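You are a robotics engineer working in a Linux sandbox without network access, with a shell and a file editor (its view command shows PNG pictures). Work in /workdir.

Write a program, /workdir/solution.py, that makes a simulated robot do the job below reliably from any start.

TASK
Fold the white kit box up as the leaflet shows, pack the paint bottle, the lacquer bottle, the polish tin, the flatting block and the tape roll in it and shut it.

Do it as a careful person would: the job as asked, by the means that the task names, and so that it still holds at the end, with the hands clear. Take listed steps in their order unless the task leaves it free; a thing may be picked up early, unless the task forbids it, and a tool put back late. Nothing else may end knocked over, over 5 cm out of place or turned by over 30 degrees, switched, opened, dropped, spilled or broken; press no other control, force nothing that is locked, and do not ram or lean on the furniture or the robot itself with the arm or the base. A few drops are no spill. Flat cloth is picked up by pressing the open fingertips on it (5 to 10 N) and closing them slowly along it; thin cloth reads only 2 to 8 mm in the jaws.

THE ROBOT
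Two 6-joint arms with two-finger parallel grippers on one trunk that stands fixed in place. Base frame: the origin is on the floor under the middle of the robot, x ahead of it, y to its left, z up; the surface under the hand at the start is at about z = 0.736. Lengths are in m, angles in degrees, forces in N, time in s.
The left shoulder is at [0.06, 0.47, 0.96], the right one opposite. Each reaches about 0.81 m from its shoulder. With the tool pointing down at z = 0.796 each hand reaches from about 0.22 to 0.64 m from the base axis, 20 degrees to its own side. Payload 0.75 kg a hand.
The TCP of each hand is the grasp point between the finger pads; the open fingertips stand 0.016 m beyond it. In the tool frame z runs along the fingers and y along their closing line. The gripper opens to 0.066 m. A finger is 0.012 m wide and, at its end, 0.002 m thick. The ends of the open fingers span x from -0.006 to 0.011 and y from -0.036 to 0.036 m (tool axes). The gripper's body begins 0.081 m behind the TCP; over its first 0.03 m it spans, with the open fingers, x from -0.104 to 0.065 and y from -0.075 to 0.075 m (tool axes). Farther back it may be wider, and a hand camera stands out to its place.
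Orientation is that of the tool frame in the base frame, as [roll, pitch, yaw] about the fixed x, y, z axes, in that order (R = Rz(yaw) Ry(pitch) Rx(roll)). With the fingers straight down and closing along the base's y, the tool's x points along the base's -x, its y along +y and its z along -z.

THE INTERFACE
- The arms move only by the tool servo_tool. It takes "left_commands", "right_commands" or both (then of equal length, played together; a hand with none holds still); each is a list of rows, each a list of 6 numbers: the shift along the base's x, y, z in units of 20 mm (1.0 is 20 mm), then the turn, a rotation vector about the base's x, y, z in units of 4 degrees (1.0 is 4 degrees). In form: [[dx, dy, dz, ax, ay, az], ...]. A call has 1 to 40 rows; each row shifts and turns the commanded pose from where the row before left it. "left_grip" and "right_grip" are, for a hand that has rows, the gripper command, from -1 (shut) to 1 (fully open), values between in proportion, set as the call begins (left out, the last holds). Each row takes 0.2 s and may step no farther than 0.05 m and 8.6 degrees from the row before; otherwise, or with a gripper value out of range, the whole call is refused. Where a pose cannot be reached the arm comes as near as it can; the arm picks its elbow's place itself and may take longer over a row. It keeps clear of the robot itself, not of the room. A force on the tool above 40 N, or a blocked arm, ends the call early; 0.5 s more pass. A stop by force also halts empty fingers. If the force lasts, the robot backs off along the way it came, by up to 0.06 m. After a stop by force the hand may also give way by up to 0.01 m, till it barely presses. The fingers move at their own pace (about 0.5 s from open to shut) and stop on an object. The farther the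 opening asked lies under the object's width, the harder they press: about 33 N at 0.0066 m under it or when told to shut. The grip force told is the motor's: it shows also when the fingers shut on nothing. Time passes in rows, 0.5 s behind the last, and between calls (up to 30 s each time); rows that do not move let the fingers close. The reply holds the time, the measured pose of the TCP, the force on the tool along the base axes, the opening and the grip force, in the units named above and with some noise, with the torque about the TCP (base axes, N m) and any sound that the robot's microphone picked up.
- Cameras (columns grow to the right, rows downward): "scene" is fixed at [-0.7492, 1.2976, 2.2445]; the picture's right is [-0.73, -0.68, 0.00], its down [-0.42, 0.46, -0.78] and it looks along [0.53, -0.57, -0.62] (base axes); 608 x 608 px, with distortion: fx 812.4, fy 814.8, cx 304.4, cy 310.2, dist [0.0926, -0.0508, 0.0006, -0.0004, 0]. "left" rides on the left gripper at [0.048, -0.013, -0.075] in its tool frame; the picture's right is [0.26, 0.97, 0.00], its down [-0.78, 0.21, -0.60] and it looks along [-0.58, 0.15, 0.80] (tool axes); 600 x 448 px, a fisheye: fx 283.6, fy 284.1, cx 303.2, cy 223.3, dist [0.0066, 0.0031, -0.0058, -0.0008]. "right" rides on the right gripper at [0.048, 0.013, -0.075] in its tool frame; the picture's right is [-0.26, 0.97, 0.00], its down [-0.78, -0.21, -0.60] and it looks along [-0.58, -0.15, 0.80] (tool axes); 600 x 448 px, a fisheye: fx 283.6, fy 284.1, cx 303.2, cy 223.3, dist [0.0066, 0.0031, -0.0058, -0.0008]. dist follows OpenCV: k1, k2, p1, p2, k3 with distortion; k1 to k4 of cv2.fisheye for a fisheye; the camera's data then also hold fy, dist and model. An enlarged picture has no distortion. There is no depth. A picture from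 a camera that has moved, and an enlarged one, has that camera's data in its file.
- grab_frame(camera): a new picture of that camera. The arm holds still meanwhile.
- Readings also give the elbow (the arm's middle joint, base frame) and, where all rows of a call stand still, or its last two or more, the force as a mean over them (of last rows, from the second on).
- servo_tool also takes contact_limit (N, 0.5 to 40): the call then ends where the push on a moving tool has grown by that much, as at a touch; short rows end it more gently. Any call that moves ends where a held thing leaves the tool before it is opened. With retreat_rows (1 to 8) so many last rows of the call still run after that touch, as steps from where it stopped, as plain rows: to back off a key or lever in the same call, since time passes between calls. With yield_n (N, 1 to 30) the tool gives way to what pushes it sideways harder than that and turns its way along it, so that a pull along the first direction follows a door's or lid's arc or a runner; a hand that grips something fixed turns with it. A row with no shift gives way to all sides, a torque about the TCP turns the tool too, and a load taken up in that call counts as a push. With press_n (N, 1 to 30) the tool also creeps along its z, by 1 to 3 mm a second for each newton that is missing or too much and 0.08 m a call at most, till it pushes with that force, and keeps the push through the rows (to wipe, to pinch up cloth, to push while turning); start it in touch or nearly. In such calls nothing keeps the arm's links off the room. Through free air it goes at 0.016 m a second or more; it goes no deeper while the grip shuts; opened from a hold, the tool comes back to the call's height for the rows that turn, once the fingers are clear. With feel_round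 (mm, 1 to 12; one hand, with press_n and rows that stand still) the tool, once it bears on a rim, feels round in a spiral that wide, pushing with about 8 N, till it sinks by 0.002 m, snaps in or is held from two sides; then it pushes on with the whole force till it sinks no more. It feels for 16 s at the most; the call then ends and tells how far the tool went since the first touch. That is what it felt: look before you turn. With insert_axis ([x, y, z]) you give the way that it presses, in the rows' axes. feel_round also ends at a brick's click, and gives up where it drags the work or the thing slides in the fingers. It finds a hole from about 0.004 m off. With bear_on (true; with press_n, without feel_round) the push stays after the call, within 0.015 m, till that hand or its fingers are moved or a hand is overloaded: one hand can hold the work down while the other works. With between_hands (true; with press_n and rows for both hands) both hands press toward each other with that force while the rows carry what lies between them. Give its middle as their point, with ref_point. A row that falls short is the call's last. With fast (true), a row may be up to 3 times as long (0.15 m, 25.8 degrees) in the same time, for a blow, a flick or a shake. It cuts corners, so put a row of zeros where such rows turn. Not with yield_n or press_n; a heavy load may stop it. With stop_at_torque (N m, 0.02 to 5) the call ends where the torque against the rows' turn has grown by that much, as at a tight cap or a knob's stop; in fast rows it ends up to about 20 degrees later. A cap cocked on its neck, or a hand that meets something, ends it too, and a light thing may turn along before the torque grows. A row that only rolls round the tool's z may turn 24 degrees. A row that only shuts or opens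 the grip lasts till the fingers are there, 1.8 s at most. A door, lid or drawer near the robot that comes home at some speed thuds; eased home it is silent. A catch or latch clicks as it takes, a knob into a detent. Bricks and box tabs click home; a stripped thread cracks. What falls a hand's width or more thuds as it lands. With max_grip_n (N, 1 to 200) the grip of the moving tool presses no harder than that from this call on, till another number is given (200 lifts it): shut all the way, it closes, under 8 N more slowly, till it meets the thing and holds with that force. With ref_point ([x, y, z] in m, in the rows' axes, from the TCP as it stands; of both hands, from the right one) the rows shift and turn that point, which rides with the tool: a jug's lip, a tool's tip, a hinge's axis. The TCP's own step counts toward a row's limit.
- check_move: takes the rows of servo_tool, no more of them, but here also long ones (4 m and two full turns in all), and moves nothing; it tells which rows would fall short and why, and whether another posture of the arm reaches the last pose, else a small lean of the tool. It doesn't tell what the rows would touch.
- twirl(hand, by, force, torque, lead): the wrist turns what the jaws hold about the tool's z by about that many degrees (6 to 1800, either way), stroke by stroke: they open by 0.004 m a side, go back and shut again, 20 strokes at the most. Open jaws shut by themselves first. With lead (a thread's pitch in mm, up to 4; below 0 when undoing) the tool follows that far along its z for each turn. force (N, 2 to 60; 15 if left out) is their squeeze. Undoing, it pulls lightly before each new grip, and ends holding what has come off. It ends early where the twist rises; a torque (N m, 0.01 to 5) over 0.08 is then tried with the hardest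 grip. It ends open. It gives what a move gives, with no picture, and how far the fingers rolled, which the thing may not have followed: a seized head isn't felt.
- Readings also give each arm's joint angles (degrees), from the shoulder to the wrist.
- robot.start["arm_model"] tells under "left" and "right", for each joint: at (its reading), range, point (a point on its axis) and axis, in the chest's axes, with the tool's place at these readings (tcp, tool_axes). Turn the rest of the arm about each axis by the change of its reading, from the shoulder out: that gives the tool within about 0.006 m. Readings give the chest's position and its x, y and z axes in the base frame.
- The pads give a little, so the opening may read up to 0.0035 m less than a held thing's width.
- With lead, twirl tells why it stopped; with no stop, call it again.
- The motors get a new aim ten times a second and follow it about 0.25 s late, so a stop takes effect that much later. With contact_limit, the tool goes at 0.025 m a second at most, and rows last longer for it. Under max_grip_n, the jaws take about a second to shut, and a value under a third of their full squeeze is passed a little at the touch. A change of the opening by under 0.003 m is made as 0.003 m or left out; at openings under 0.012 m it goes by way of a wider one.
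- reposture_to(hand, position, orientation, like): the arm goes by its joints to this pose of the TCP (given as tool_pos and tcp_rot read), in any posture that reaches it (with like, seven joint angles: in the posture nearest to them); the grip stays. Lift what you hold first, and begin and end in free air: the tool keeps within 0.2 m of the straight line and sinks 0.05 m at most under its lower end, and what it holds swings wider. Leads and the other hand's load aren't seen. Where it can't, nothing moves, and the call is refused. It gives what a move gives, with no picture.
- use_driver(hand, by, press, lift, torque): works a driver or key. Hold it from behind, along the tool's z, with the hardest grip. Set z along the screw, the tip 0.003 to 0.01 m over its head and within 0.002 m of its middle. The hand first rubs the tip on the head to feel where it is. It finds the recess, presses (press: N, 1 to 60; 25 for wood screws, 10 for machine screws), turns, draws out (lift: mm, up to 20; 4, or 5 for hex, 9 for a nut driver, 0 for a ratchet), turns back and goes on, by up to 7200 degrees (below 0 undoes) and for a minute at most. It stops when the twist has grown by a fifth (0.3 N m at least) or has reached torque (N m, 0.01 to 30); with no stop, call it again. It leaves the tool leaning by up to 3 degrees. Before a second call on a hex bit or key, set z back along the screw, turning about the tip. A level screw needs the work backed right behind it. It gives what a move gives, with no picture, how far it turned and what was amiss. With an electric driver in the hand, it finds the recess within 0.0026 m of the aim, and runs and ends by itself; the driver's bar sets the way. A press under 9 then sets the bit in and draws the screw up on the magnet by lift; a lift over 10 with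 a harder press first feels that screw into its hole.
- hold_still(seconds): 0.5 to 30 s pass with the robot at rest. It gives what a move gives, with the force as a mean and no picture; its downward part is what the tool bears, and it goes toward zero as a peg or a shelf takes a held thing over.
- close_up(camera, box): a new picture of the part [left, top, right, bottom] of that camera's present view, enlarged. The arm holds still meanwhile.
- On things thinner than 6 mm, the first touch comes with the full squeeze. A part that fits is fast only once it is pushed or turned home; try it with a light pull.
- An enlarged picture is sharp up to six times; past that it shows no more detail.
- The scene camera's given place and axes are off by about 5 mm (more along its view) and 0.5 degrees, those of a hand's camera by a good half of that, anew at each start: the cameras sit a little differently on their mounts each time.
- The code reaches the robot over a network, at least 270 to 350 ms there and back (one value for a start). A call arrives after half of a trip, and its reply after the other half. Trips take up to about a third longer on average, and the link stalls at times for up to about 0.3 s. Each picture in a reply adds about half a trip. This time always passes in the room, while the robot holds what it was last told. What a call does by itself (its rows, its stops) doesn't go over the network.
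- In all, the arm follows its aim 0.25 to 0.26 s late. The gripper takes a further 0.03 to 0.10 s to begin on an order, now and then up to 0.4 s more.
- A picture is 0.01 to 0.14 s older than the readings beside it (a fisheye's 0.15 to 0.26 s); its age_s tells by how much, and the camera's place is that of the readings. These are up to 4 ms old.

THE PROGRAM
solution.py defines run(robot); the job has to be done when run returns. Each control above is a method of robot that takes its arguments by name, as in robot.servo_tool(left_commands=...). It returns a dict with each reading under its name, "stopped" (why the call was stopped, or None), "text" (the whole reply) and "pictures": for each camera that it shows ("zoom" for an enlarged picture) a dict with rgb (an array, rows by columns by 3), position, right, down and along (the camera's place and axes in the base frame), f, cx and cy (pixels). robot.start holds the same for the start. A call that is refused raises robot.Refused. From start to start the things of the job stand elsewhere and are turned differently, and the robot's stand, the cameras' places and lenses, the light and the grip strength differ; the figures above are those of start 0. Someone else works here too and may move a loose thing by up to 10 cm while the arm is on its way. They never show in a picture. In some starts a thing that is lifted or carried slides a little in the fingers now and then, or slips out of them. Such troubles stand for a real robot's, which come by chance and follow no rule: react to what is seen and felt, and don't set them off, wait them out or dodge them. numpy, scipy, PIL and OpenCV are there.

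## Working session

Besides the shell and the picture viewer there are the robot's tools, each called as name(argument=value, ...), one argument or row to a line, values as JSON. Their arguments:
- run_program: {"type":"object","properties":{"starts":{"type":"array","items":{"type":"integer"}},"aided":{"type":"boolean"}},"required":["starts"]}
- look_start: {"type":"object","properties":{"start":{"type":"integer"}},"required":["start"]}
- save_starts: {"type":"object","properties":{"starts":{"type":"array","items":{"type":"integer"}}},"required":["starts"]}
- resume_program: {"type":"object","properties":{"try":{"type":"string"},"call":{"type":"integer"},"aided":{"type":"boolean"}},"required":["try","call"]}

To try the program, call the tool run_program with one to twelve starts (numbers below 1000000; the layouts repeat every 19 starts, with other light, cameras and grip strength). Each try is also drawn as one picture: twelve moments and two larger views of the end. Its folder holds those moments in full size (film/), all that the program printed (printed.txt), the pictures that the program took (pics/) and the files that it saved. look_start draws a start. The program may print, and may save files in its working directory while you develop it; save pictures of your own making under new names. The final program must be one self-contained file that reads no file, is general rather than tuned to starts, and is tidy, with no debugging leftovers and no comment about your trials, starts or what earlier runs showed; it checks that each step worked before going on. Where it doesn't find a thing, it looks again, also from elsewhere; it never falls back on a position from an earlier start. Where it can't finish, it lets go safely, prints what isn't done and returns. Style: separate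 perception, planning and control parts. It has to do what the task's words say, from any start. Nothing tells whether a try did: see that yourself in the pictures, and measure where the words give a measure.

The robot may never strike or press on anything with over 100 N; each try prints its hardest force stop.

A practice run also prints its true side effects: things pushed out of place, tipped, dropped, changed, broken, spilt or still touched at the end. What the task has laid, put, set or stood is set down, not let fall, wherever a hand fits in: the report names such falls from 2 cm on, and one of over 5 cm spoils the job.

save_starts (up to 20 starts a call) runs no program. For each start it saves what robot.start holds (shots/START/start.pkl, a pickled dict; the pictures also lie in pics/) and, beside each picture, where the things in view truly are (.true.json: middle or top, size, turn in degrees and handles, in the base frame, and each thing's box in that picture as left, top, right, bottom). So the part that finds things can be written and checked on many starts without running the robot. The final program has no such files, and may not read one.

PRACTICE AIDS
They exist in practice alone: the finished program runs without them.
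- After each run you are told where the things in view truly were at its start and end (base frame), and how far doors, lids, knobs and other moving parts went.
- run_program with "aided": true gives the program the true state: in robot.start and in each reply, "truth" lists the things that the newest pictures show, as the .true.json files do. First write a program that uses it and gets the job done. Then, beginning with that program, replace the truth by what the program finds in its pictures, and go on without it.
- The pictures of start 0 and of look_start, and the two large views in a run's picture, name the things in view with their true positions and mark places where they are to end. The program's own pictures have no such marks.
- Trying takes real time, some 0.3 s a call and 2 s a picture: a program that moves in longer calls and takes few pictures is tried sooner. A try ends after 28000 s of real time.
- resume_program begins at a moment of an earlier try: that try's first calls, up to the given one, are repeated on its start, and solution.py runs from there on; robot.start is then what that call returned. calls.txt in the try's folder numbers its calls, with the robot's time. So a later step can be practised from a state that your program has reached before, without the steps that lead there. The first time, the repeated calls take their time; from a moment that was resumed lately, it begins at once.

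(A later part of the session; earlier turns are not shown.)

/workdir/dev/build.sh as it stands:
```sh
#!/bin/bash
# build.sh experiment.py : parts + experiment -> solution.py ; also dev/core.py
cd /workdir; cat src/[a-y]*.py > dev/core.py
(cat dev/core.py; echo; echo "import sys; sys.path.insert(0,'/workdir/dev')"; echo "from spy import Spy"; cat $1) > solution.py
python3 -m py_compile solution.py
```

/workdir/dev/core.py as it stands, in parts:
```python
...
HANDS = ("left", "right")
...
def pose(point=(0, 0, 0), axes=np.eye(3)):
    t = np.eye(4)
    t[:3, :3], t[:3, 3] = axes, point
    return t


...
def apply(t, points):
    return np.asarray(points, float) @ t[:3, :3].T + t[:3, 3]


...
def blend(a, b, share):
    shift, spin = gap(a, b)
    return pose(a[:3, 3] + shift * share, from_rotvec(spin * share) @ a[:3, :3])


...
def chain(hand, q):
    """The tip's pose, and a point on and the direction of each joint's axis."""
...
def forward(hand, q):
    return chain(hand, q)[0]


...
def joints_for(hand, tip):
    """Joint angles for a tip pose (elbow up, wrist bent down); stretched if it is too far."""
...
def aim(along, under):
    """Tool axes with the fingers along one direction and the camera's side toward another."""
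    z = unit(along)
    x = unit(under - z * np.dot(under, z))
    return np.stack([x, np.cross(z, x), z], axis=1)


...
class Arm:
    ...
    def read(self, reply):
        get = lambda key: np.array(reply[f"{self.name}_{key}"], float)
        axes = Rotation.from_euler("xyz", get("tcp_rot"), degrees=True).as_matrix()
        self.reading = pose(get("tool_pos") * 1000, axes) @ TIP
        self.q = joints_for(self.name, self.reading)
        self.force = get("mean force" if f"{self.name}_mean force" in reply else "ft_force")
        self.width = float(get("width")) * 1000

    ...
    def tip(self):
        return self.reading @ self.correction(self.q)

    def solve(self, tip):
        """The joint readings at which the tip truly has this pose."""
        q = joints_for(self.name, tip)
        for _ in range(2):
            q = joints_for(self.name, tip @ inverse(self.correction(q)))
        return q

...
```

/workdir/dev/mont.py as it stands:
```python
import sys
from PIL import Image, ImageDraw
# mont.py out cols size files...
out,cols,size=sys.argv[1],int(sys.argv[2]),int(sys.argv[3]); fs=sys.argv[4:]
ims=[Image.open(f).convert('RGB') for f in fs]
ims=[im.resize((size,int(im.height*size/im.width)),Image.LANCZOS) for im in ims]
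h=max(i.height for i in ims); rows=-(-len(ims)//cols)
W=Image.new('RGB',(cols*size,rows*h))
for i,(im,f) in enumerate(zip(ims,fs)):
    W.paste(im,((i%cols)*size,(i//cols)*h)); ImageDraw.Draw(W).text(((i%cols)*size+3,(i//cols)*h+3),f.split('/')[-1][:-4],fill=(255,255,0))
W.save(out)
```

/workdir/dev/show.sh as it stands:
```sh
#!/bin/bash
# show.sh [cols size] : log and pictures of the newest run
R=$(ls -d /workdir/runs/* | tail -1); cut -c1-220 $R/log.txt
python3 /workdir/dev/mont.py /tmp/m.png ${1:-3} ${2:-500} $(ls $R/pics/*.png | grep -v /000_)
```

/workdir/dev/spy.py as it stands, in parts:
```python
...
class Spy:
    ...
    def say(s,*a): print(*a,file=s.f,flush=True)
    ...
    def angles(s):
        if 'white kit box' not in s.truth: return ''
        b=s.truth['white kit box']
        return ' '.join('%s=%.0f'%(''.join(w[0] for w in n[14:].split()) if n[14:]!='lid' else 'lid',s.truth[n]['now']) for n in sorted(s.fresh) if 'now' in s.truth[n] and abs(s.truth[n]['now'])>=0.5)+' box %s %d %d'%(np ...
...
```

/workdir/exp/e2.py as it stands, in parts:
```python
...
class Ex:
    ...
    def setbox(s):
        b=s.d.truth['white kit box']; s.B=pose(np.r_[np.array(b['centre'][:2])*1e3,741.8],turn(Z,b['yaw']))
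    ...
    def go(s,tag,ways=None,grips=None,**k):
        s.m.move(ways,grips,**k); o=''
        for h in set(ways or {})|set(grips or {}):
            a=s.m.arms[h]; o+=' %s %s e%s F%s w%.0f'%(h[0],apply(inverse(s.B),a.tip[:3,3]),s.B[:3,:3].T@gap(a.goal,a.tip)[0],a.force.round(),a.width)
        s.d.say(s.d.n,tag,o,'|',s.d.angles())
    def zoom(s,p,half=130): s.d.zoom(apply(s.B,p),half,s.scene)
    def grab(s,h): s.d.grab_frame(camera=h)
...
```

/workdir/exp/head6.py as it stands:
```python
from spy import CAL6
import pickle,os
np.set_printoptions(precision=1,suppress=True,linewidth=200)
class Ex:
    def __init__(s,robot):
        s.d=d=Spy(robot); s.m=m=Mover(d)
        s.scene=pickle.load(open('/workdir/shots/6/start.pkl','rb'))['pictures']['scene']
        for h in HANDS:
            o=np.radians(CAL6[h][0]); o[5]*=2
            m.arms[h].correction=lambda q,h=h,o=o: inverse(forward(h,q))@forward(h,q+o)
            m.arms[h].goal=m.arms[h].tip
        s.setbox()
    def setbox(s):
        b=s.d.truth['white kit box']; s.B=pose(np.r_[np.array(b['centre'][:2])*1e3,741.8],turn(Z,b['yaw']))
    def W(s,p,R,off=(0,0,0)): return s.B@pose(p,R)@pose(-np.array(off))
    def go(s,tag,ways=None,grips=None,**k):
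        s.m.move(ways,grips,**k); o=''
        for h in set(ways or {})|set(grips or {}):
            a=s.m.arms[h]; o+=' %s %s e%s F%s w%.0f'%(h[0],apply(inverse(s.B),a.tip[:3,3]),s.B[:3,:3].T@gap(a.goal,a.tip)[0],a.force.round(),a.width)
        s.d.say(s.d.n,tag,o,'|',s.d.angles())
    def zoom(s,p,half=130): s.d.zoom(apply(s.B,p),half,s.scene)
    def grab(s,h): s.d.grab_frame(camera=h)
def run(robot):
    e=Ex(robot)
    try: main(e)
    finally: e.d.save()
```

View /tmp/m.png

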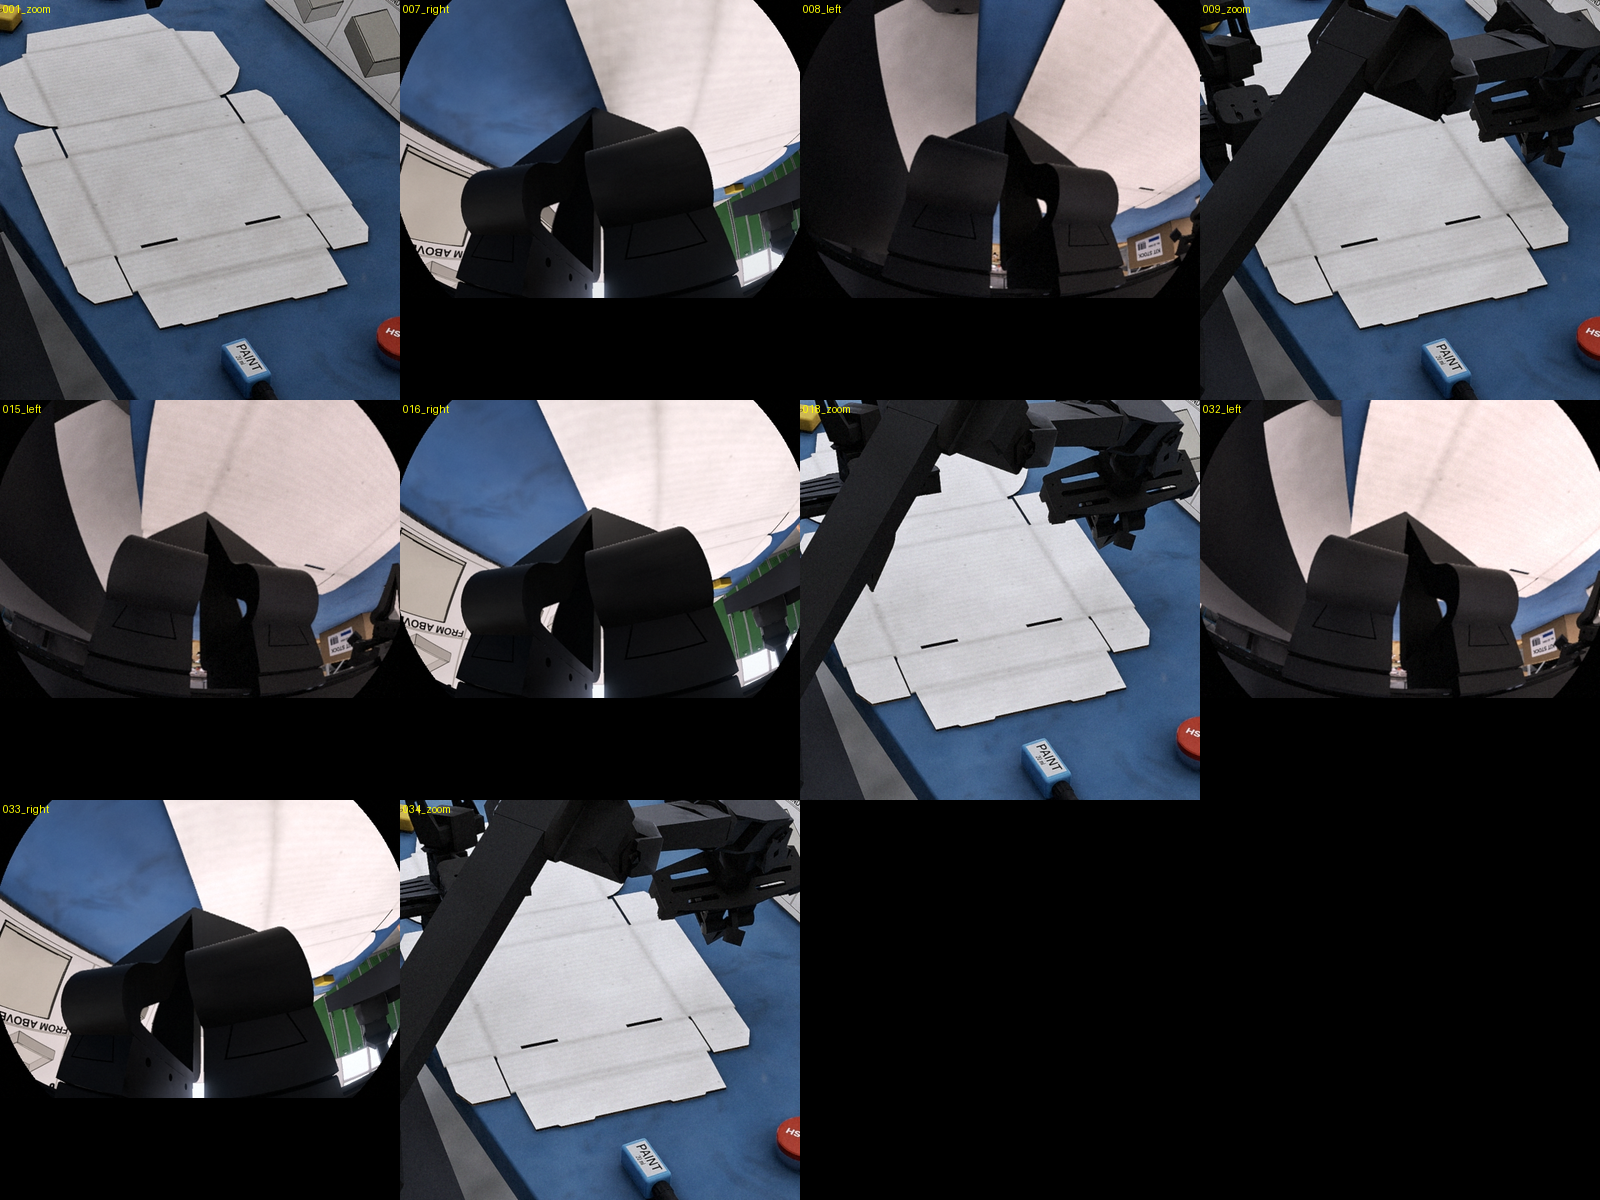

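```bash
cd /workdir && cat exp/head6.py - > exp/e2.py <<'EOF'
def main(e):
    W=e.W; L,R='left','right'; A=e.m.arms
    e.zoom([0,-20,0],200)
    RL=aim([0,-0.3,-1],Y)
    RR=aim([0,0.55,-1],-Y)
    R2=aim([0,0.3,-1],-Y)
    D=lambda u,z:{L:W([u,180,z],RL),R:W([u,-60,z],R2)}
    e.go('up',D(0,80),{L:0,R:0})
    e.go('d',D(0,10))
    A[L].loaded=A[R].loaded=True
    e.go('d',D(0,-15),speed=50)
    e.go('drag',D(30,-15),speed=50)
    A[L].loaded=A[R].loaded=False
    e.go('up',D(30,40),speed=50)
    e.setbox()
    def P(u,z,v=-10): return {L:W([-u-2,v,z],RL,(6,0,0)),R:W([u+2,v,z],RR,(6,0,0))}
    def seq(l): return {h:[p[h] for p in l] for h in HANDS}
    e.go('up',P(160,50),{L:0,R:0})
    e.go('d',P(156,10))
    A[L].loaded=A[R].loaded=True
    e.go('press',P(156,-8),speed=50)
    e.go('in',P(143,-8),speed=30); e.grab(R); e.grab(L); e.zoom([0,-20,0],200)
    e.go('in',P(125,-8),speed=30)
    arc=lambda a,r: P(96.5+r*np.cos(np.radians(a)),r*np.sin(np.radians(a))+4)
    e.go('lift10',seq([arc(10,28)]),speed=30)
    e.go('lift25',seq([arc(25,28)]),speed=30)
    e.go('lift45',seq([arc(45,30)]),speed=30)
    e.grab(L); e.grab(R); e.zoom([0,-20,0],200)
    if e.d.truth['white kit box right side']['now']<10: return
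    for u in (120,150,108,145,98,140,85,130,70,130): e.go('fold',P(u,26),speed=40)
    e.grab(L); e.grab(R); e.zoom([0,-20,0],200)
    for i in range(3): e.d.hold_still(seconds=5); e.d.say(e.d.angles())
EOF
dev/build.sh exp/e2.py
```

```text
(no output)
```

run_program(
  starts=[6],
  aided=true,
)

```text
start 6: the program crashed; ended at 8 s after 4 calls; force stops 1, the hardest at 46 N; side effects: kit box is still touched; kit box lid is still touched; picture: runs/011_start6/film.png
truly, at the start (base frame, m): white kit box middle [0.39, -0.05, 0.742], turned 0.0 degrees; paint bottle middle [0.35, -0.336, 0.751], turned -85.0 degrees; white kit box inside top [0.39, -0.049, 0.743], turned 0.0 degrees; lacquer bottle middle [0.384, -0.455, 0.751], turned -91.0 degrees; polish tin middle [0.49, -0.34, 0.75], turned 131.0 degrees; flatting block middle [0.283, 0.336, 0.75], turned -37.0 degrees; tape roll middle [0.444, 0.369, 0.749], turned 100.0 degrees; white kit box back wall middle [0.39, 0.062, 0.742], turned to -0.0 degrees (shut 90.0, open 0.0); white kit box left back ear middle [0.268, 0.062, 0.742], turned to 0.0 degrees (shut 90.0, open 0.0); white kit box lid middle [0.39, 0.169, 0.742], turned to 0.0 degrees (shut 90.0, open 0.0); white kit box left lid wing middle [0.279, 0.172, 0.742], turned to 0.0 degrees (shut 90.0, open 0.0); white kit box left side middle [0.268, -0.05, 0.742], turned to 0.0 degrees (shut 90.0, open 0.0); white kit box right back ear middle [0.512, 0.061, 0.742], turned to 0.0 degrees (shut 90.0, open 0.0); white kit box right lid wing middle [0.502, 0.172, 0.742], turned to 0.0 degrees (shut 90.0, open 0.0); white kit box left front ear middle [0.268, -0.163, 0.742], turned to -0.0 degrees (shut 90.0, open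 0.0); white kit box right side middle [0.512, -0.05, 0.742], turned to 0.0 degrees (shut 90.0, open 0.0)
truly, at the end (base frame, m): white kit box middle [0.393, -0.05, 0.742], turned 0.0 degrees; paint bottle middle [0.35, -0.336, 0.751], turned -85.0 degrees; white kit box inside top [0.393, -0.048, 0.743], turned 0.0 degrees; lacquer bottle middle [0.384, -0.455, 0.751], turned -91.0 degrees; polish tin middle [0.49, -0.34, 0.75], turned 131.0 degrees; flatting block middle [0.283, 0.336, 0.75], turned -37.0 degrees; tape roll middle [0.444, 0.369, 0.749], turned 100.0 degrees; white kit box lid middle [0.393, 0.169, 0.742], turned to 0.0 degrees (shut 90.0, open 0.0); white kit box front wall middle [0.393, -0.162, 0.742], turned to 0.0 degrees (shut 90.0, open 0.0); white kit box back wall middle [0.393, 0.062, 0.742], turned to -0.0 degrees (shut 90.0, open 0.0); white kit box wall top middle [0.393, -0.191, 0.742], turned to -0.0 degrees (shut 90.0, open 0.0); white kit box inner wall middle [0.393, -0.219, 0.742], turned to -0.0 degrees (shut 90.0, open 0.0); white kit box right lid wing middle [0.505, 0.173, 0.742], turned to 0.1 degrees (shut 90.0, open 0.0); white kit box left lid wing middle [0.281, 0.173, 0.742], turned to 0.1 degrees (shut 90.0, open 0.0); white kit box right front ear middle [0.515, -0.162, 0.742], turned to 0.0 degrees (shut 90.0, open 0.0); white kit box left front ear middle [0.271, -0.162, 0.742], turned to 0.0 degrees (shut 90.0, open 0.0)
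truly, parts that move: white kit box back wall turns from 90 (shut) to 0 (open) degrees: -0 at the start, -0 to -0 on the way, -0 at the end; white kit box left back ear turns from 90 (shut) to 0 (open) degrees: 0 at the start, 0 to 0 on the way, 0 at the end; white kit box lid turns from 90 (shut) to 0 (open) degrees: 0 at the start, 0 to 0 on the way, 0 at the end; white kit box left lid wing turns from 90 (shut) to 0 (open) degrees: 0 at the start, 0 to 0.1 on the way, 0.1 at the end; white kit box left side turns from 90 (shut) to 0 (open) degrees: 0 at the start, 0 to 0 on the way, 0 at the end; white kit box right back ear turns from 90 (shut) to 0 (open) degrees: 0 at the start, 0 to 0 on the way, 0 at the end; white kit box right lid wing turns from 90 (shut) to 0 (open) degrees: 0 at the start, 0 to 0.1 on the way, 0.1 at the end; white kit box left front ear turns from 90 (shut) to 0 (open) degrees: -0 at the start, -0 to -0 on the way, 0 at the end
Traceback (most recent call last):
  File "solution.py", line 408, in run
    try: main(e)
         ~~~~^^^
  File "solution.py", line 420, in main
    e.go('d',D(0,-15),speed=50)
    ~~~~^^^^^^^^^^^^^^^^^^^^^^^
  File "solution.py", line 400, in go
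    s.m.move(ways,grips,**k); o=''
    ~~~~~~~~^^^^^^^^^^^^^^^^
  File "solution.py", line 353, in move
    raise Stopped(reply["stopped"])
<run_path>.Stopped: stopped in row 4 (left hand): the force on the tool passed its limit at 46 N (the readings are from after the stop); the commanded pose is now the measured one
```

```bash
cd /workdir && dev/show.sh 4 400
```

```text
2 up  l [ -1.3 179.1  77.7] e[-1.3 -0.9 -2.3] F[-2.  0.  4.] w0 r [ -2.7 -60.2  77.9] e[-2.7 -0.2 -2.1] F[-9. -7.  2.] w0 |  box [390, -50, 742] 0 0
3 d  l [ -1.3 183.4   7. ] e[-1.3  3.4 -3. ] F[-0.  1.  5.] w0 r [ -0.6 -60.9   9.5] e[-0.6 -0.9 -0.5] F[2. 2. 4.] w0 |  box [390, -50, 742] 0 0
   # 4 stopped in row 4 (left hand): the force on the tool passed its limit at 46 N (the readings are from after the stop); the commanded pose is now the measured one ['stops so far: 1, the hardest at 46 N', 'stopped in 
```

View /tmp/m.png

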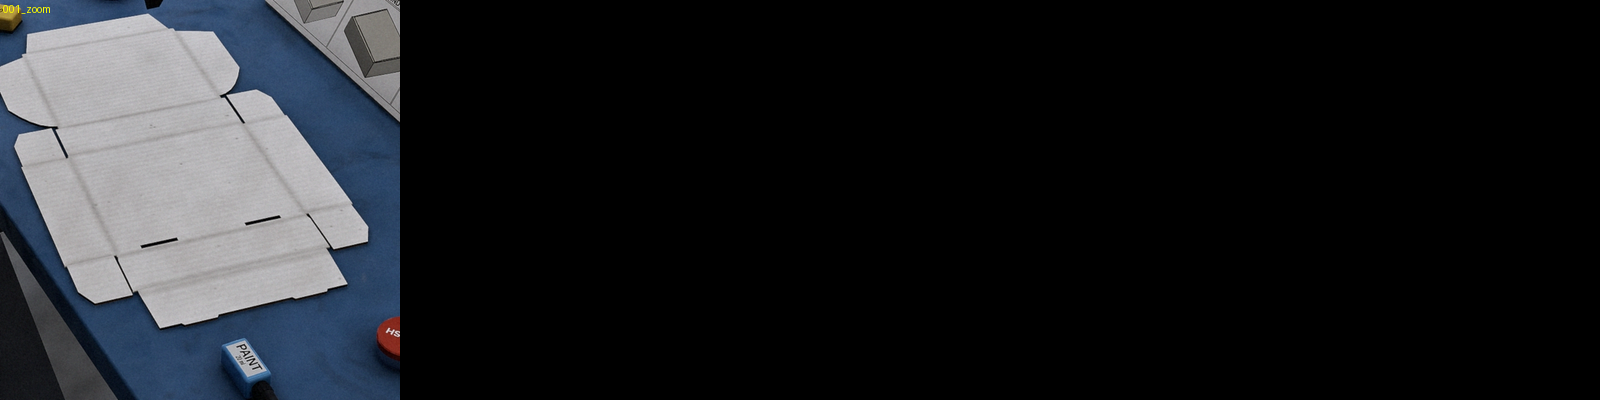

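```bash
cd /workdir && cat > /tmp/a.py <<'EOF'
import sys,pickle; sys.path.insert(0,'/workdir/dev')
from core import *
np.set_printoptions(precision=2,suppress=True,linewidth=200)
L=pickle.load(open('runs/011_start6/log.pkl','rb'))
for l in L[3:]:
    print(l['reply']['text'][:1500]); print(np.array(l['kw']['left_commands']))
# stiffness
for p,lean in (([390,130,742],[0,-0.3,-1]),([537,-60,742],[0,0.5,-1]),([270,-60,742],[0,-0.3,-1])):
    h='left' if lean[1]<0 else 'right'
    q=joints_for(h,pose(p,aim(lean,-Z))); tip,pts,ax=chain(h,q)
    J=np.cross(ax,tip[:3,3]-pts).T/1000
    kp=np.array([43,110,227,10.4,37,10.4])
    C=J@np.diag(1/kp)@J.T
    print(np.degrees(q)); print('compliance mm/N');print(C*1000)
EOF
python3 /tmp/a.py
```

```text
time: 6.0
left_tool_pos: [0.3923, 0.1393, 0.7702]
left_tcp_rot: [-176.6, 18.1, 96.5]
left_ft_force: [-0.4, 1.0, 4.8]
left_moment: [0.12, 0.22, -0.14]
left_width: 0.0
left_grip_force: 25.6
left_joint angles: [38.5, 34.6, 0.0, 100.7, 25.7, 37.0, -65.3]
left_elbow: [0.2321, 0.3329, 1.1729]
right_tool_pos: [0.3916, -0.1143, 0.7701]
right_tcp_rot: [178.0, 18.0, -93.2]
right_ft_force: [2.4, 2.1, 4.5]
right_moment: [-0.22, 0.27, 0.17]
right_width: 0.0
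right_grip_force: 25.3
right_joint angles: [41.2, 36.6, 0.0, 96.5, 23.4, 37.9, -63.4]
right_elbow: [0.231, -0.3201, 1.1651]
left joints allow a turn about the tool's z of: [110.0, -240.0]
right joints allow a turn about the tool's z of: [240.0, -110.0]
chest position: [-0.0, 0.0, 0.9602]
chest axes: [[1.0, 0.0, 0.0], [0.0, 1.0, 0.0], [0.0, 0.0, 1.0]]
[[ 0.02  0.04 -1.17  0.05  0.01  0.03]
 [ 0.03  0.02 -1.17  0.03 -0.02  0.04]
 [ 0.02  0.02 -1.17  0.03 -0.02  0.04]
 [ 0.    0.    0.    0.    0.    0.  ]]
time: 7.8
left_tool_pos: [0.3978, 0.1356, 0.7652]
left_tcp_rot: [-177.5, 19.3, 96.8]
left_ft_force: [-0.2, 1.0, -0.9]
left_moment: [-0.15, -0.25, 0.13]
left_width: 0.0
left_grip_force: 0.0
left_joint angles: [38.4, 35.7, 0.0, 100.3, 27.3, 35.1, -66.6]
left_elbow: [0.235, 0.3312, 1.1689]
right_tool_pos: [0.396, -0.1119, 0.7643]
right_tcp_rot: [178.9, 18.8, -93.3]
right_ft_force: [-4.5, -4.5, 4.1]
right_moment: [0.07, -0.27, -0.09]
right_width: 0.0
right_grip_force: 25.5
right_joint angles: [41.1, 37.6, 0.0, 96.3, 24.4, 36.1, -64.3]
right_elbow: [0.233, -0.3192, 1.1609]
left joints allow a turn about the tool's z of: [110.0, -240.0]
right joints allow a turn about the tool's z of: [240.0, -110.0]
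chest position: [-0.0001, 0.0, 0.9602]
chest axes: [[1.0, 0.0, 0.0001], [0.0, 1.0, 0.0], [-0.0001, 0.0, 1.0]]
stops so far: 1, the hardest at 46 N
stopped in row 4 (left hand): the force on the tool passed its limit at 46 N (the readings are from after the stop); the commanded pose is now the measured one
[[ 0.18 -0.27 -0.2  -0.13 -0.18 -0.03]
 [ 0.01  0.   -0.42  0.01 -0.01  0.01]
 [ 0.01  0.   -0.42  0.01 -0.01  0.01]
 [ 0.    0.    0.    0.    0.    0.  ]]
[-40.4   36.38  99.87 -22.52  34.85  67.16]
compliance mm/N
[[ 4.71  2.1   1.03]
 [ 2.1   4.37 -1.28]
 [ 1.03 -1.28  2.4 ]]
[ 33.54  62.31  49.27  26.71  56.03 -69.16]
compliance mm/N
[[ 6.   -4.73  1.13]
 [-4.73  7.86  2.04]
 [ 1.13  2.04  4.56]]
[-65.96  48.62  74.55 -10.08  41.95  30.66]
compliance mm/N
[[ 8.57  2.53  0.57]
 [ 2.53  3.24 -1.87]
 [ 0.57 -1.87  3.47]]
```

```bash
cd /workdir && python3 - <<'EOF'
s=open('exp/e2.py').read()
s=s.replace("""    e.go('d',D(0,-15),speed=50)
    e.go('drag',D(30,-15),speed=50)""","""    for z in (4,1,-2,-5,-8): e.go('d',D(0,z),speed=50)
    for u in (10,20,35): e.go('drag',D(u,-8),speed=50)""").replace("D(30,40)","D(35,40)")
open('exp/e2.py','w').write(s)
EOF
dev/build.sh exp/e2.py
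```

```text
(no output)
```

run_program(
  starts=[6],
  aided=true,
)

```text
start 6: the program ran to its end; ended at 37 s after 26 calls; force stops 0; side effects: none; picture: runs/012_start6/film.png
truly, at the start (base frame, m): white kit box middle [0.39, -0.05, 0.742], turned 0.0 degrees; paint bottle middle [0.35, -0.336, 0.751], turned -85.0 degrees; white kit box inside top [0.39, -0.049, 0.743], turned 0.0 degrees; lacquer bottle middle [0.384, -0.455, 0.751], turned -91.0 degrees; polish tin middle [0.49, -0.34, 0.75], turned 131.0 degrees; flatting block middle [0.283, 0.336, 0.75], turned -37.0 degrees; tape roll middle [0.444, 0.369, 0.749], turned 100.0 degrees; white kit box back wall middle [0.39, 0.062, 0.742], turned to -0.0 degrees (shut 90.0, open 0.0); white kit box left back ear middle [0.268, 0.062, 0.742], turned to 0.0 degrees (shut 90.0, open 0.0); white kit box lid middle [0.39, 0.169, 0.742], turned to 0.0 degrees (shut 90.0, open 0.0); white kit box left lid wing middle [0.279, 0.172, 0.742], turned to 0.0 degrees (shut 90.0, open 0.0); white kit box left side middle [0.268, -0.05, 0.742], turned to 0.0 degrees (shut 90.0, open 0.0); white kit box right back ear middle [0.512, 0.061, 0.742], turned to 0.0 degrees (shut 90.0, open 0.0); white kit box right lid wing middle [0.502, 0.172, 0.742], turned to 0.0 degrees (shut 90.0, open 0.0); white kit box left front ear middle [0.268, -0.163, 0.742], turned to -0.0 degrees (shut 90.0, open 0.0); white kit box right side middle [0.512, -0.05, 0.742], turned to 0.0 degrees (shut 90.0, open 0.0)
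truly, at the end (base frame, m): white kit box middle [0.446, -0.045, 0.742], turned 0.0 degrees; paint bottle middle [0.35, -0.336, 0.751], turned -85.0 degrees; white kit box inside top [0.446, -0.044, 0.743], turned 0.0 degrees; lacquer bottle middle [0.384, -0.455, 0.751], turned -91.0 degrees; polish tin middle [0.49, -0.34, 0.75], turned 131.0 degrees; flatting block middle [0.283, 0.336, 0.75], turned -37.0 degrees; tape roll middle [0.444, 0.369, 0.749], turned 100.0 degrees; white kit box left side middle [0.324, -0.045, 0.742], turned to -0.0 degrees (shut 90.0, open 0.0); white kit box right side middle [0.568, -0.045, 0.742], turned to 0.0 degrees (shut 90.0, open 0.0); white kit box left front ear middle [0.324, -0.158, 0.742], turned to 0.0 degrees (shut 90.0, open 0.0); white kit box right front ear middle [0.568, -0.158, 0.742], turned to 0.0 degrees (shut 90.0, open 0.0); white kit box right back ear middle [0.568, 0.067, 0.742], turned to 0.0 degrees (shut 90.0, open 0.0); white kit box left back ear middle [0.324, 0.066, 0.742], turned to 0.0 degrees (shut 90.0, open 0.0); white kit box front wall middle [0.446, -0.158, 0.742], turned to -0.0 degrees (shut 90.0, open 0.0); white kit box back wall middle [0.446, 0.067, 0.742], turned to -0.0 degrees (shut 90.0, open 0.0); white kit box wall top middle [0.446, -0.186, 0.742], turned to 0.0 degrees (shut 90.0, open 0.0)
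truly, parts that move: white kit box back wall turns from 90 (shut) to 0 (open) degrees: -0 at the start, -0 to -0 on the way, -0 at the end; white kit box left back ear turns from 90 (shut) to 0 (open) degrees: 0 at the start, 0 to 0 on the way, 0 at the end; white kit box lid turns from 90 (shut) to 0 (open) degrees: 0 at the start, 0 to 0 on the way, 0 at the end; white kit box left lid wing turns from 90 (shut) to 0 (open) degrees: 0 at the start, 0 to 0.1 on the way, 0.1 at the end; white kit box left side turns from 90 (shut) to 0 (open) degrees: 0 at the start, 0 to 0 on the way, -0 at the end; white kit box right back ear turns from 90 (shut) to 0 (open) degrees: 0 at the start, 0 to 0 on the way, 0 at the end; white kit box right lid wing turns from 90 (shut) to 0 (open) degrees: 0 at the start, 0 to 0.1 on the way, 0.1 at the end; white kit box left front ear turns from 90 (shut) to 0 (open) degrees: -0 at the start, -0 to -0 on the way, 0 at the end
```

```bash
cd /workdir && dev/show.sh 4 400
```

```text
2 up  l [ -1.3 179.1  77.7] e[-1.3 -0.9 -2.3] F[-2.  0.  4.] w0 r [ -2.7 -60.2  77.9] e[-2.7 -0.2 -2.1] F[-9. -7.  2.] w0 |  box [390, -50, 742] 0 0
3 d  l [ -1.3 183.4   7. ] e[-1.3  3.4 -3. ] F[-0.  1.  5.] w0 r [ -0.6 -60.9   9.5] e[-0.6 -0.9 -0.5] F[2. 2. 4.] w0 |  box [390, -50, 742] 0 0
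4 d  l [  0.1 181.1   2.7] e[ 0.1  1.1 -1.3] F[-7.  7.  4.] w0 r [ -0.2 -60.1   3.9] e[-0.2 -0.1 -0.1] F[-9. -9.  7.] w0 |  box [391, -50, 742] 0 0
5 d  l [  0.1 181.1   1.8] e[0.1 1.1 0.8] F[-8.  8.  9.] w0 r [  0.1 -59.8   3.7] e[0.1 0.2 2.7] F[-11. -11.  12.] w0 |  box [391, -49, 742] 0 0
6 d  l [  0.3 180.7   1.6] e[0.3 0.7 3.6] F[-11.  11.  14.] w0 r [  0.4 -59.5   3.7] e[0.4 0.5 5.7] F[-10. -10.  14.] w0 |  box [391, -49, 742] 0 0
7 d  l [  0.4 180.7   1.4] e[0.4 0.7 6.4] F[-16.  16.  20.] w0 r [  0.6 -59.5   3.6] e[0.6 0.5 8.6] F[-15. -14.  21.] w0 |  box [391, -49, 742] 0 0
8 d  l [  2.7 180.2   1.3] e[2.7 0.2 9.3] F[-12.  15.  23.] w0 r [  2.2 -59.3   3.5] e[ 2.2  0.7 11.5] F[-15. -18.  24.] w0 |  box [392, -49, 742] 0 0
9 drag  l [ 11.6 178.5   1.1] e[ 1.6 -1.5  9.1] F[-17.  14.  18.] w0 r [ 12.1 -56.7   3.7] e[ 2.1  3.3 11.7] F[-18. -16.  21.] w0 |  box [401, -49, 742] 0 0
10 drag  l [ 22.  177.4   1.2] e[ 2.  -2.6  9.2] F[-16.  14.  18.] w0 r [ 21.4 -55.6   3.5] e[ 1.4  4.4 11.5] F[-17. -13.  18.] w0 |  box [410, -49, 742] 0 0
11 drag  l [ 36.5 176.8   1.1] e[ 1.5 -3.2  9.1] F[-16.  10.  16.] w0 r [ 36.8 -54.    3.4] e[ 1.8  6.  11.4] F[-18. -12.  18.] w0 |  box [424, -49, 742] 0 0
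12 up  l [ 37.1 179.1  39.1] e[ 2.1 -0.9 -0.9] F[-1.  0. -9.] w0 r [ 35.4 -59.4  38.5] e[ 0.4  0.6 -1.5] F[-1. -1. -8.] w0 |  box [424, -49, 742] 0 0
13 up  l [-163.1  -16.2   51. ] e[-1.1 -0.4 -0.8] F[-6. 15.  2.] w0 r [165.9  -0.2 127.2] e[ 3.9  4.5 74.3] F[-14.  -8.   1.] w0 |  box [424, -49, 742] 0 0
14 d  l [-159.4  -16.4   12.4] e[-1.4 -0.6  0.7] F[-6. 12.  4.] w0 r [175.6   6.1 122.5] e[ 17.6  10.8 109.6] F[10.  4.  1.] w0 |  box [424, -49, 742] 0 0
15 press  l [-158.3  -16.2    0.4] e[-0.3 -0.5  6.7] F[-6. 14. 15.] w0 r [182.4  10.2 137.2] e[ 24.4  15.  142.3] F[-4. -2.  3.] w0 |  box [424, -49, 742] 0 0
16 in  l [-154.5  -19.9    0.1] e[-9.5 -4.2  6.3] F[-15.  20.  13.] w0 r [155.2   1.1  33.1] e[10.2  5.8 38.2] F[-4. -4.  3.] w0 |  box [424, -49, 742] 0 0
20 in  l [-142.5  -25.     0.2] e[-15.5  -9.3   6.5] F[-13.  10.  10.] w0 r [135.8  -7.    4.7] e[ 8.8 -2.2  9.8] F[23. 11. -2.] w0 |  box [432, -50, 742] 1 0
21 lift10  l [-127.1  -15.2    6.6] e[-1.   0.5 -4. ] F[-1.  1. -7.] w0 r [126.3  -6.1   8.5] e[ 0.2 -1.3 -3.2] F[23. 14. -9.] w0 |  box [446, -45, 742] 0 0
22 lift25  l [-125.6  -15.6   12.6] e[-1.7  0.1 -4.9] F[-1.  1. -7.] w0 r [124.9  -5.6  15.9] e[ 1.  -0.9 -2.8] F[23. 14. -7.] w0 |  box [446, -45, 742] 0 0
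23 lift45  l [-120.5  -15.9   24.2] e[-0.8 -0.1 -2.7] F[-1.  0. -8.] w0 r [120.9  -5.9  25.8] e[ 1.2 -1.2 -2.3] F[23. 14. -7.] w0 |  box [446, -45, 742] 0 0
```

View /tmp/m.png

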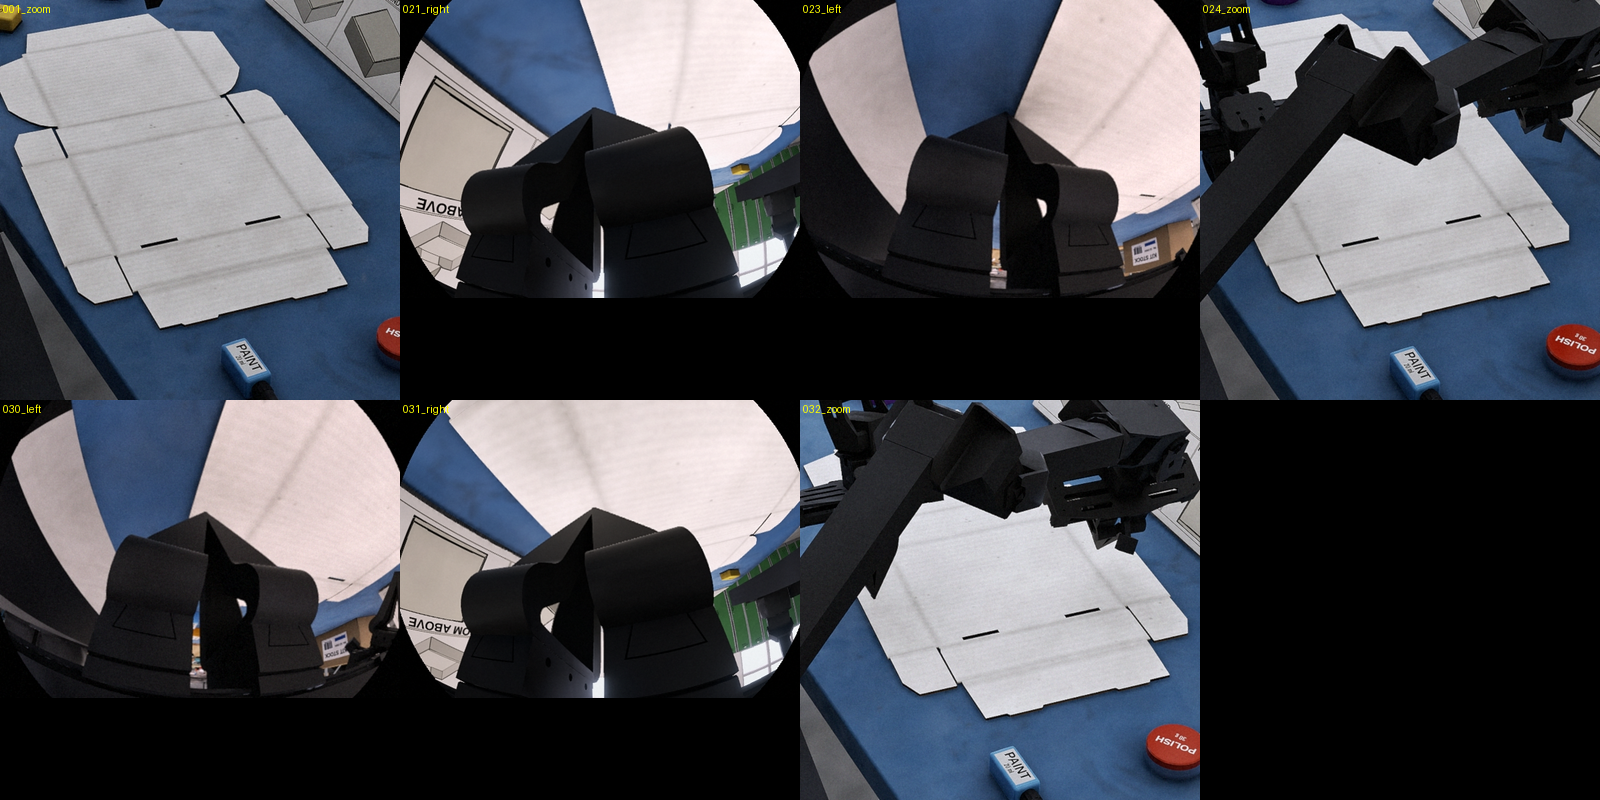

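```bash
cd /workdir && cat > dev/dry.py <<'EOF'
"""kinematic dry run of solution.py: reach check only"""
import sys,os,pickle,json,runpy,numpy as np
sys.path.insert(0,'/workdir/dev')
from core import *
S=int(sys.argv[1]) if len(sys.argv)>1 else 6
class Fake:
    class Refused(Exception): pass
    def __init__(s):
        s.start=pickle.load(open(f'/workdir/shots/{S}/start.pkl','rb'))
        s.start['truth']=json.load(open(f'/workdir/shots/{S}/pics/000_scene.true.json'))['things']
        s.r=dict(s.start); s.r['text']=''; s.r['stopped']=None
    def __getattr__(s,n): return lambda **k: s.r
os.makedirs('/tmp/dry',exist_ok=True); os.chdir('/tmp/dry')
g={}; exec(open('/workdir/solution.py').read(),g)
def move(self,ways=None,grips=None,**k):
    for h,w in (ways or {}).items():
        a=self.arms[h]
        for p in (w if isinstance(w,list) else [w]):
            for t in np.linspace(0.2,1,5):
                pp=blend(a.goal,p,t); q=a.solve(pp); d=np.degrees(q)
                low=min(apply(pp,[x,y,-97])[0] for x in (-20,20) for y in (-75,75))
                if d[1]>68 or d[2]<15 or d[4]<12 or d[4]>120 or abs(d[5])>170 or low<165: print('!!',h,d.round(),round(low),p[:3,3].round()); break
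            a.goal=p; a.q=a.solve(p); a.reading=forward(h,a.q); a.force=np.degrees(a.q)[[1,4,5]]
g['Mover'].move=move
g['run'](Fake())
if len(sys.argv)>2: print(open('log.txt').read())
EOF
python3 - <<'EOF'
s=open('/workdir/exp/e2.py').read()
s=s.replace("(4,1,-2,-5,-8)","(3,-3)").replace("for u in (10,20,35): e.go('drag',D(u,-8)","for u in (20,): e.go('drag',D(u,-3)").replace("D(35,40)","D(20,40)").replace("[0,0.55,-1]","[0,0.75,-1]")
open('/workdir/exp/e2.py','w').write(s)
EOF
dev/build.sh exp/e2.py; python3 dev/dry.py 6 v | cut -c1-150
```

```text
!! left [-69.  41.  78. -12.  46.  23.] 153 [228. -66. 794.]
!! left [-69.  42.  78. -12.  45.  23.] 154 [232. -66. 754.]
!! left [-68.  46.  78. -12.  41.  24.] 157 [232. -66. 736.]
!! left [-68.  47.  78. -13.  40.  25.] 160 [245. -66. 736.]
1 up  r [ -0. -60.  80.] e[-0.  0. -0.] F[ 28.  47. -59.] w66 l [ -0. 180.  80.] e[-0.  0. -0.] F[26. 46. 60.] w66 |  box [390, -50, 742] 0 0
1 d  r [ -0. -60.  10.] e[-0. -0. -0.] F[ 37.  38. -63.] w66 l [ -0. 180.  10.] e[-0.  0. -0.] F[34. 37. 65.] w66 |  box [390, -50, 742] 0 0
1 d  r [ -0. -60.   3.] e[-0. -0. -0.] F[ 38.  37. -64.] w66 l [ -0. 180.   3.] e[-0.  0. -0.] F[35. 36. 65.] w66 |  box [390, -50, 742] 0 0
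1 d  r [ -0. -60.  -3.] e[-0. -0. -0.] F[ 38.  36. -64.] w66 l [ -0. 180.  -3.] e[-0.  0. -0.] F[36. 35. 66.] w66 |  box [390, -50, 742] 0 0
1 drag  r [ 20. -60.  -3.] e[-0. -0. -0.] F[ 40.  39. -65.] w66 l [ 20. 180.  -3.] e[-0.  0. -0.] F[38. 38. 66.] w66 |  box [390, -50, 742] 0 0
1 up  r [ 20. -60.  40.] e[-0.  0. -0.] F[ 35.  44. -62.] w66 l [ 20. 180.  40.] e[-0.  0. -0.] F[33. 43. 63.] w66 |  box [390, -50, 742] 0 0
1 up  r [162.   -5.2  53.6] e[-0.  0. -0.] F[ 58.  57. -77.] w66 l [-162.   -15.7   51.7] e[ 0.  0. -0.] F[41. 46. 23.] w66 |  box [390, -50, 742] 0 0
1 d  r [158.   -5.2  13.6] e[-0.  0. -0.] F[ 61.  54. -81.] w66 l [-158.   -15.7   11.7] e[ 0.  0. -0.] F[45. 42. 24.] w66 |  box [390, -50, 742] 0 0
1 press  r [158.   -5.2  -4.4] e[-0.  0. -0.] F[ 63.  52. -82.] w66 l [-158.   -15.7   -6.3] e[ 0.  0. -0.] F[47. 40. 24.] w66 |  box [390, -50, 742] 
1 in  r [145.   -5.2  -4.4] e[-0.  0. -0.] F[ 61.  50. -84.] w66 l [-145.   -15.7   -6.3] e[ 0.  0. -0.] F[48. 41. 26.] w66 |  box [390, -50, 742] 0 0
4 in  r [127.   -5.2  -4.4] e[-0.  0. -0.] F[ 57.  47. -87.] w66 l [-127.   -15.7   -6.3] e[ 0.  0. -0.] F[49. 42. 28.] w66 |  box [390, -50, 742] 0 0
4 lift10  r [126.1  -5.2  12.5] e[-0.  0. -0.] F[ 55.  48. -85.] w66 l [-126.1  -15.7   10.6] e[ 0.  0. -0.] F[47. 44. 28.] w66 |  box [390, -50, 742]
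4 lift25  r [123.9  -5.2  19.4] e[-0.  0. -0.] F[ 54.  48. -85.] w66 l [-123.9  -15.7   17.5] e[ 0.  0. -0.] F[47. 45. 28.] w66 |  box [390, -50, 742]
4 lift45  r [119.7  -5.2  28.8] e[-0.  0. -0.] F[ 52.  48. -85.] w66 l [-119.7  -15.7   26.9] e[ 0.  0. -0.] F[46. 47. 28.] w66 |  box [390, -50, 742]
```

```bash
cd /workdir && sed -i 's/\[0,0.75,-1\]/[0,0.85,-1]/' exp/e2.py && dev/build.sh exp/e2.py
```

```text
(no output)
```

run_program(
  starts=[6],
  aided=true,
)

```text
start 6: the program ran to its end; ended at 30 s after 21 calls; force stops 0; side effects: none; picture: runs/013_start6/film.png
truly, at the start (base frame, m): white kit box middle [0.39, -0.05, 0.742], turned 0.0 degrees; paint bottle middle [0.35, -0.336, 0.751], turned -85.0 degrees; white kit box inside top [0.39, -0.049, 0.743], turned 0.0 degrees; lacquer bottle middle [0.384, -0.455, 0.751], turned -91.0 degrees; polish tin middle [0.49, -0.34, 0.75], turned 131.0 degrees; flatting block middle [0.283, 0.336, 0.75], turned -37.0 degrees; tape roll middle [0.444, 0.369, 0.749], turned 100.0 degrees; white kit box back wall middle [0.39, 0.062, 0.742], turned to -0.0 degrees (shut 90.0, open 0.0); white kit box left back ear middle [0.268, 0.062, 0.742], turned to 0.0 degrees (shut 90.0, open 0.0); white kit box lid middle [0.39, 0.169, 0.742], turned to 0.0 degrees (shut 90.0, open 0.0); white kit box left lid wing middle [0.279, 0.172, 0.742], turned to 0.0 degrees (shut 90.0, open 0.0); white kit box left side middle [0.268, -0.05, 0.742], turned to 0.0 degrees (shut 90.0, open 0.0); white kit box right back ear middle [0.512, 0.061, 0.742], turned to 0.0 degrees (shut 90.0, open 0.0); white kit box right lid wing middle [0.502, 0.172, 0.742], turned to 0.0 degrees (shut 90.0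, open 0.0); white kit box left front ear middle [0.268, -0.163, 0.742], turned to -0.0 degrees (shut 90.0, open 0.0); white kit box right side middle [0.512, -0.05, 0.742], turned to 0.0 degrees (shut 90.0, open 0.0)
truly, at the end (base frame, m): white kit box middle [0.404, -0.053, 0.742], turned -2.0 degrees; paint bottle middle [0.35, -0.336, 0.751], turned -85.0 degrees; white kit box inside top [0.405, -0.051, 0.743], turned -2.0 degrees; lacquer bottle middle [0.384, -0.455, 0.751], turned -91.0 degrees; polish tin middle [0.49, -0.34, 0.75], turned 131.0 degrees; flatting block middle [0.283, 0.336, 0.75], turned -37.0 degrees; tape roll middle [0.444, 0.369, 0.749], turned 100.0 degrees; white kit box right side middle [0.527, -0.057, 0.742], turned to 0.9 degrees (shut 90.0, open 0.0); white kit box left side middle [0.282, -0.049, 0.742], turned to 1.3 degrees (shut 90.0, open 0.0); white kit box left front ear middle [0.279, -0.162, 0.743], turned to 1.0 degrees (shut 90.0, open 0.0); white kit box right front ear middle [0.523, -0.169, 0.742], turned to -0.1 degrees (shut 90.0, open 0.0); white kit box right back ear middle [0.53, 0.055, 0.743], turned to 0.4 degrees (shut 90.0, open 0.0); white kit box left back ear middle [0.286, 0.062, 0.743], turned to 0.0 degrees (shut 90.0, open 0.0); white kit box front wall middle [0.401, -0.165, 0.742], turned to 0.0 degrees (shut 90.0, open 0.0); white kit box back wall middle [0.408, 0.059, 0.742], turned to -0.0 degrees (shut 90.0, open 0.0); white kit box wall top middle [0.4, -0.194, 0.742], turned to 0.0 degrees (shut 90.0, open 0.0)
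truly, parts that move: white kit box back wall turns from 90 (shut) to 0 (open) degrees: -0 at the start, -0.3 to -0 on the way, -0 at the end; white kit box left back ear turns from 90 (shut) to 0 (open) degrees: 0 at the start, 0 to 0 on the way, 0 at the end; white kit box lid turns from 90 (shut) to 0 (open) degrees: 0 at the start, 0 to 0 on the way, 0 at the end; white kit box left lid wing turns from 90 (shut) to 0 (open) degrees: 0 at the start, 0 to 0.1 on the way, 0.1 at the end; white kit box left side turns from 90 (shut) to 0 (open) degrees: 0 at the start, 0 to 1.8 on the way, 1.3 at the end; white kit box right back ear turns from 90 (shut) to 0 (open) degrees: 0 at the start, 0 to 0.4 on the way, 0.4 at the end; white kit box right lid wing turns from 90 (shut) to 0 (open) degrees: 0 at the start, 0 to 0 on the way, 0 at the end; white kit box left front ear turns from 90 (shut) to 0 (open) degrees: -0 at the start, -0 to 1 on the way, 1 at the end
```

```bash
cd /workdir && dev/show.sh 4 400
```

```text
2 up  l [ -1.1 179.4  77.1] e[-1.1 -0.6 -2.9] F[-3.  1.  4.] w0 r [ -2.5 -59.8  77.7] e[-2.5  0.2 -2.3] F[-9. -7.  2.] w0 |  box [390, -50, 742] 0 0
3 d  l [ -1.5 183.    6.8] e[-1.5  3.  -3.2] F[-3.  3.  4.] w0 r [ -0.7 -61.5   9.1] e[-0.7 -1.5 -0.9] F[2. 2. 4.] w0 |  box [390, -50, 742] 0 0
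4 d  l [  0.1 181.2   2. ] e[ 0.1  1.2 -1. ] F[-8.  8.  5.] w0 r [  0.2 -60.6   3.9] e[ 0.2 -0.6  0.9] F[-10. -11.   9.] w0 |  box [391, -49, 742] 0 0
5 d  l [  0.6 180.7   1.6] e[0.6 0.7 4.6] F[-10.  12.  16.] w0 r [  0.7 -60.1   3.6] e[ 0.7 -0.1  6.6] F[-10. -12.  16.] w0 |  box [391, -49, 742] 0 0
6 drag  l [ 20.5 178.9   1.5] e[ 0.5 -1.1  4.5] F[-14.   9.  12.] w0 r [ 20.3 -56.7   3.7] e[0.3 3.3 6.7] F[-14. -11.  13.] w0 |  box [409, -49, 742] 0 0
7 up  l [ 21.5 181.2  38.8] e[ 1.5  1.2 -1.2] F[ 0.  2. -8.] w0 r [ 20.7 -59.8  38.7] e[ 0.7  0.2 -1.3] F[-1. -0. -8.] w0 |  box [409, -49, 742] 0 0
8 up  l [-163.   -14.4   49.5] e[-1.   1.3 -2.3] F[-7. 15.  2.] w0 r [160.9  -5.4  53.9] e[-1.1  0.  -0. ] F[-24. -12.   3.] w0 |  box [409, -49, 742] 0 0
9 d  l [-159.3  -15.4   10.4] e[-1.3  0.4 -1.3] F[-6. 12.  4.] w0 r [157.8  -6.3  13.7] e[-0.2 -0.8 -0.1] F[5. 2. 4.] w0 |  box [409, -49, 742] 0 0
10 press  l [-158.5  -15.6    0.5] e[-0.5  0.2  6.8] F[-7. 15. 17.] w0 r [158.5  -5.2   2.5] e[0.5 0.2 6.6] F[-17. -10.  10.] w0 |  box [409, -49, 742] 0 0
11 in  l [-154.   -20.6    0.6] e[-9.  -4.8  6.8] F[-13.  20.  13.] w0 r [151.6  -6.9   2.9] e[ 6.6 -1.5  7. ] F[24. 10. -6.] w0 |  box [409, -49, 742] 0 0
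15 in  l [-152.2  -26.9    0.5] e[-25.2 -11.2   6.8] F[-21.  19.  13.] w0 r [147.8 -16.2   6.4] e[ 20.8 -10.8  10.5] F[32.  9. -8.] w0 | rs=3 box [408, -55, 742] -1 0
16 lift10  l [-152.9  -22.4    0.8] e[-26.9  -6.6  -9.8] F[-12.   1.  -8.] w0 r [146.3 -17.4  20.8] e[ 20.2 -12.    8. ] F[26.  8. -7.] w0 | ls=2 rs=4 box [407, -54, 748] -2 3
17 lift25  l [-123.7  -17.5   15.9] e[ 0.2 -1.8 -1.6] F[ 2. -6. -7.] w0 r [123.5  -5.6  16.2] e[-0.4 -0.2 -3.5] F[ 7.  4. -8.] w0 | lfe=1 ls=1 rs=1 box [404, -53, 742] -2 0
18 lift45  l [-120.1  -16.7   24. ] e[-0.4 -0.9 -3. ] F[ 2. -4. -7.] w0 r [121.   -4.7  25.8] e[ 1.3  0.8 -3.3] F[18. 10. -9.] w0 | lfe=1 ls=1 rs=1 box [404, -53, 742] -2 0
```

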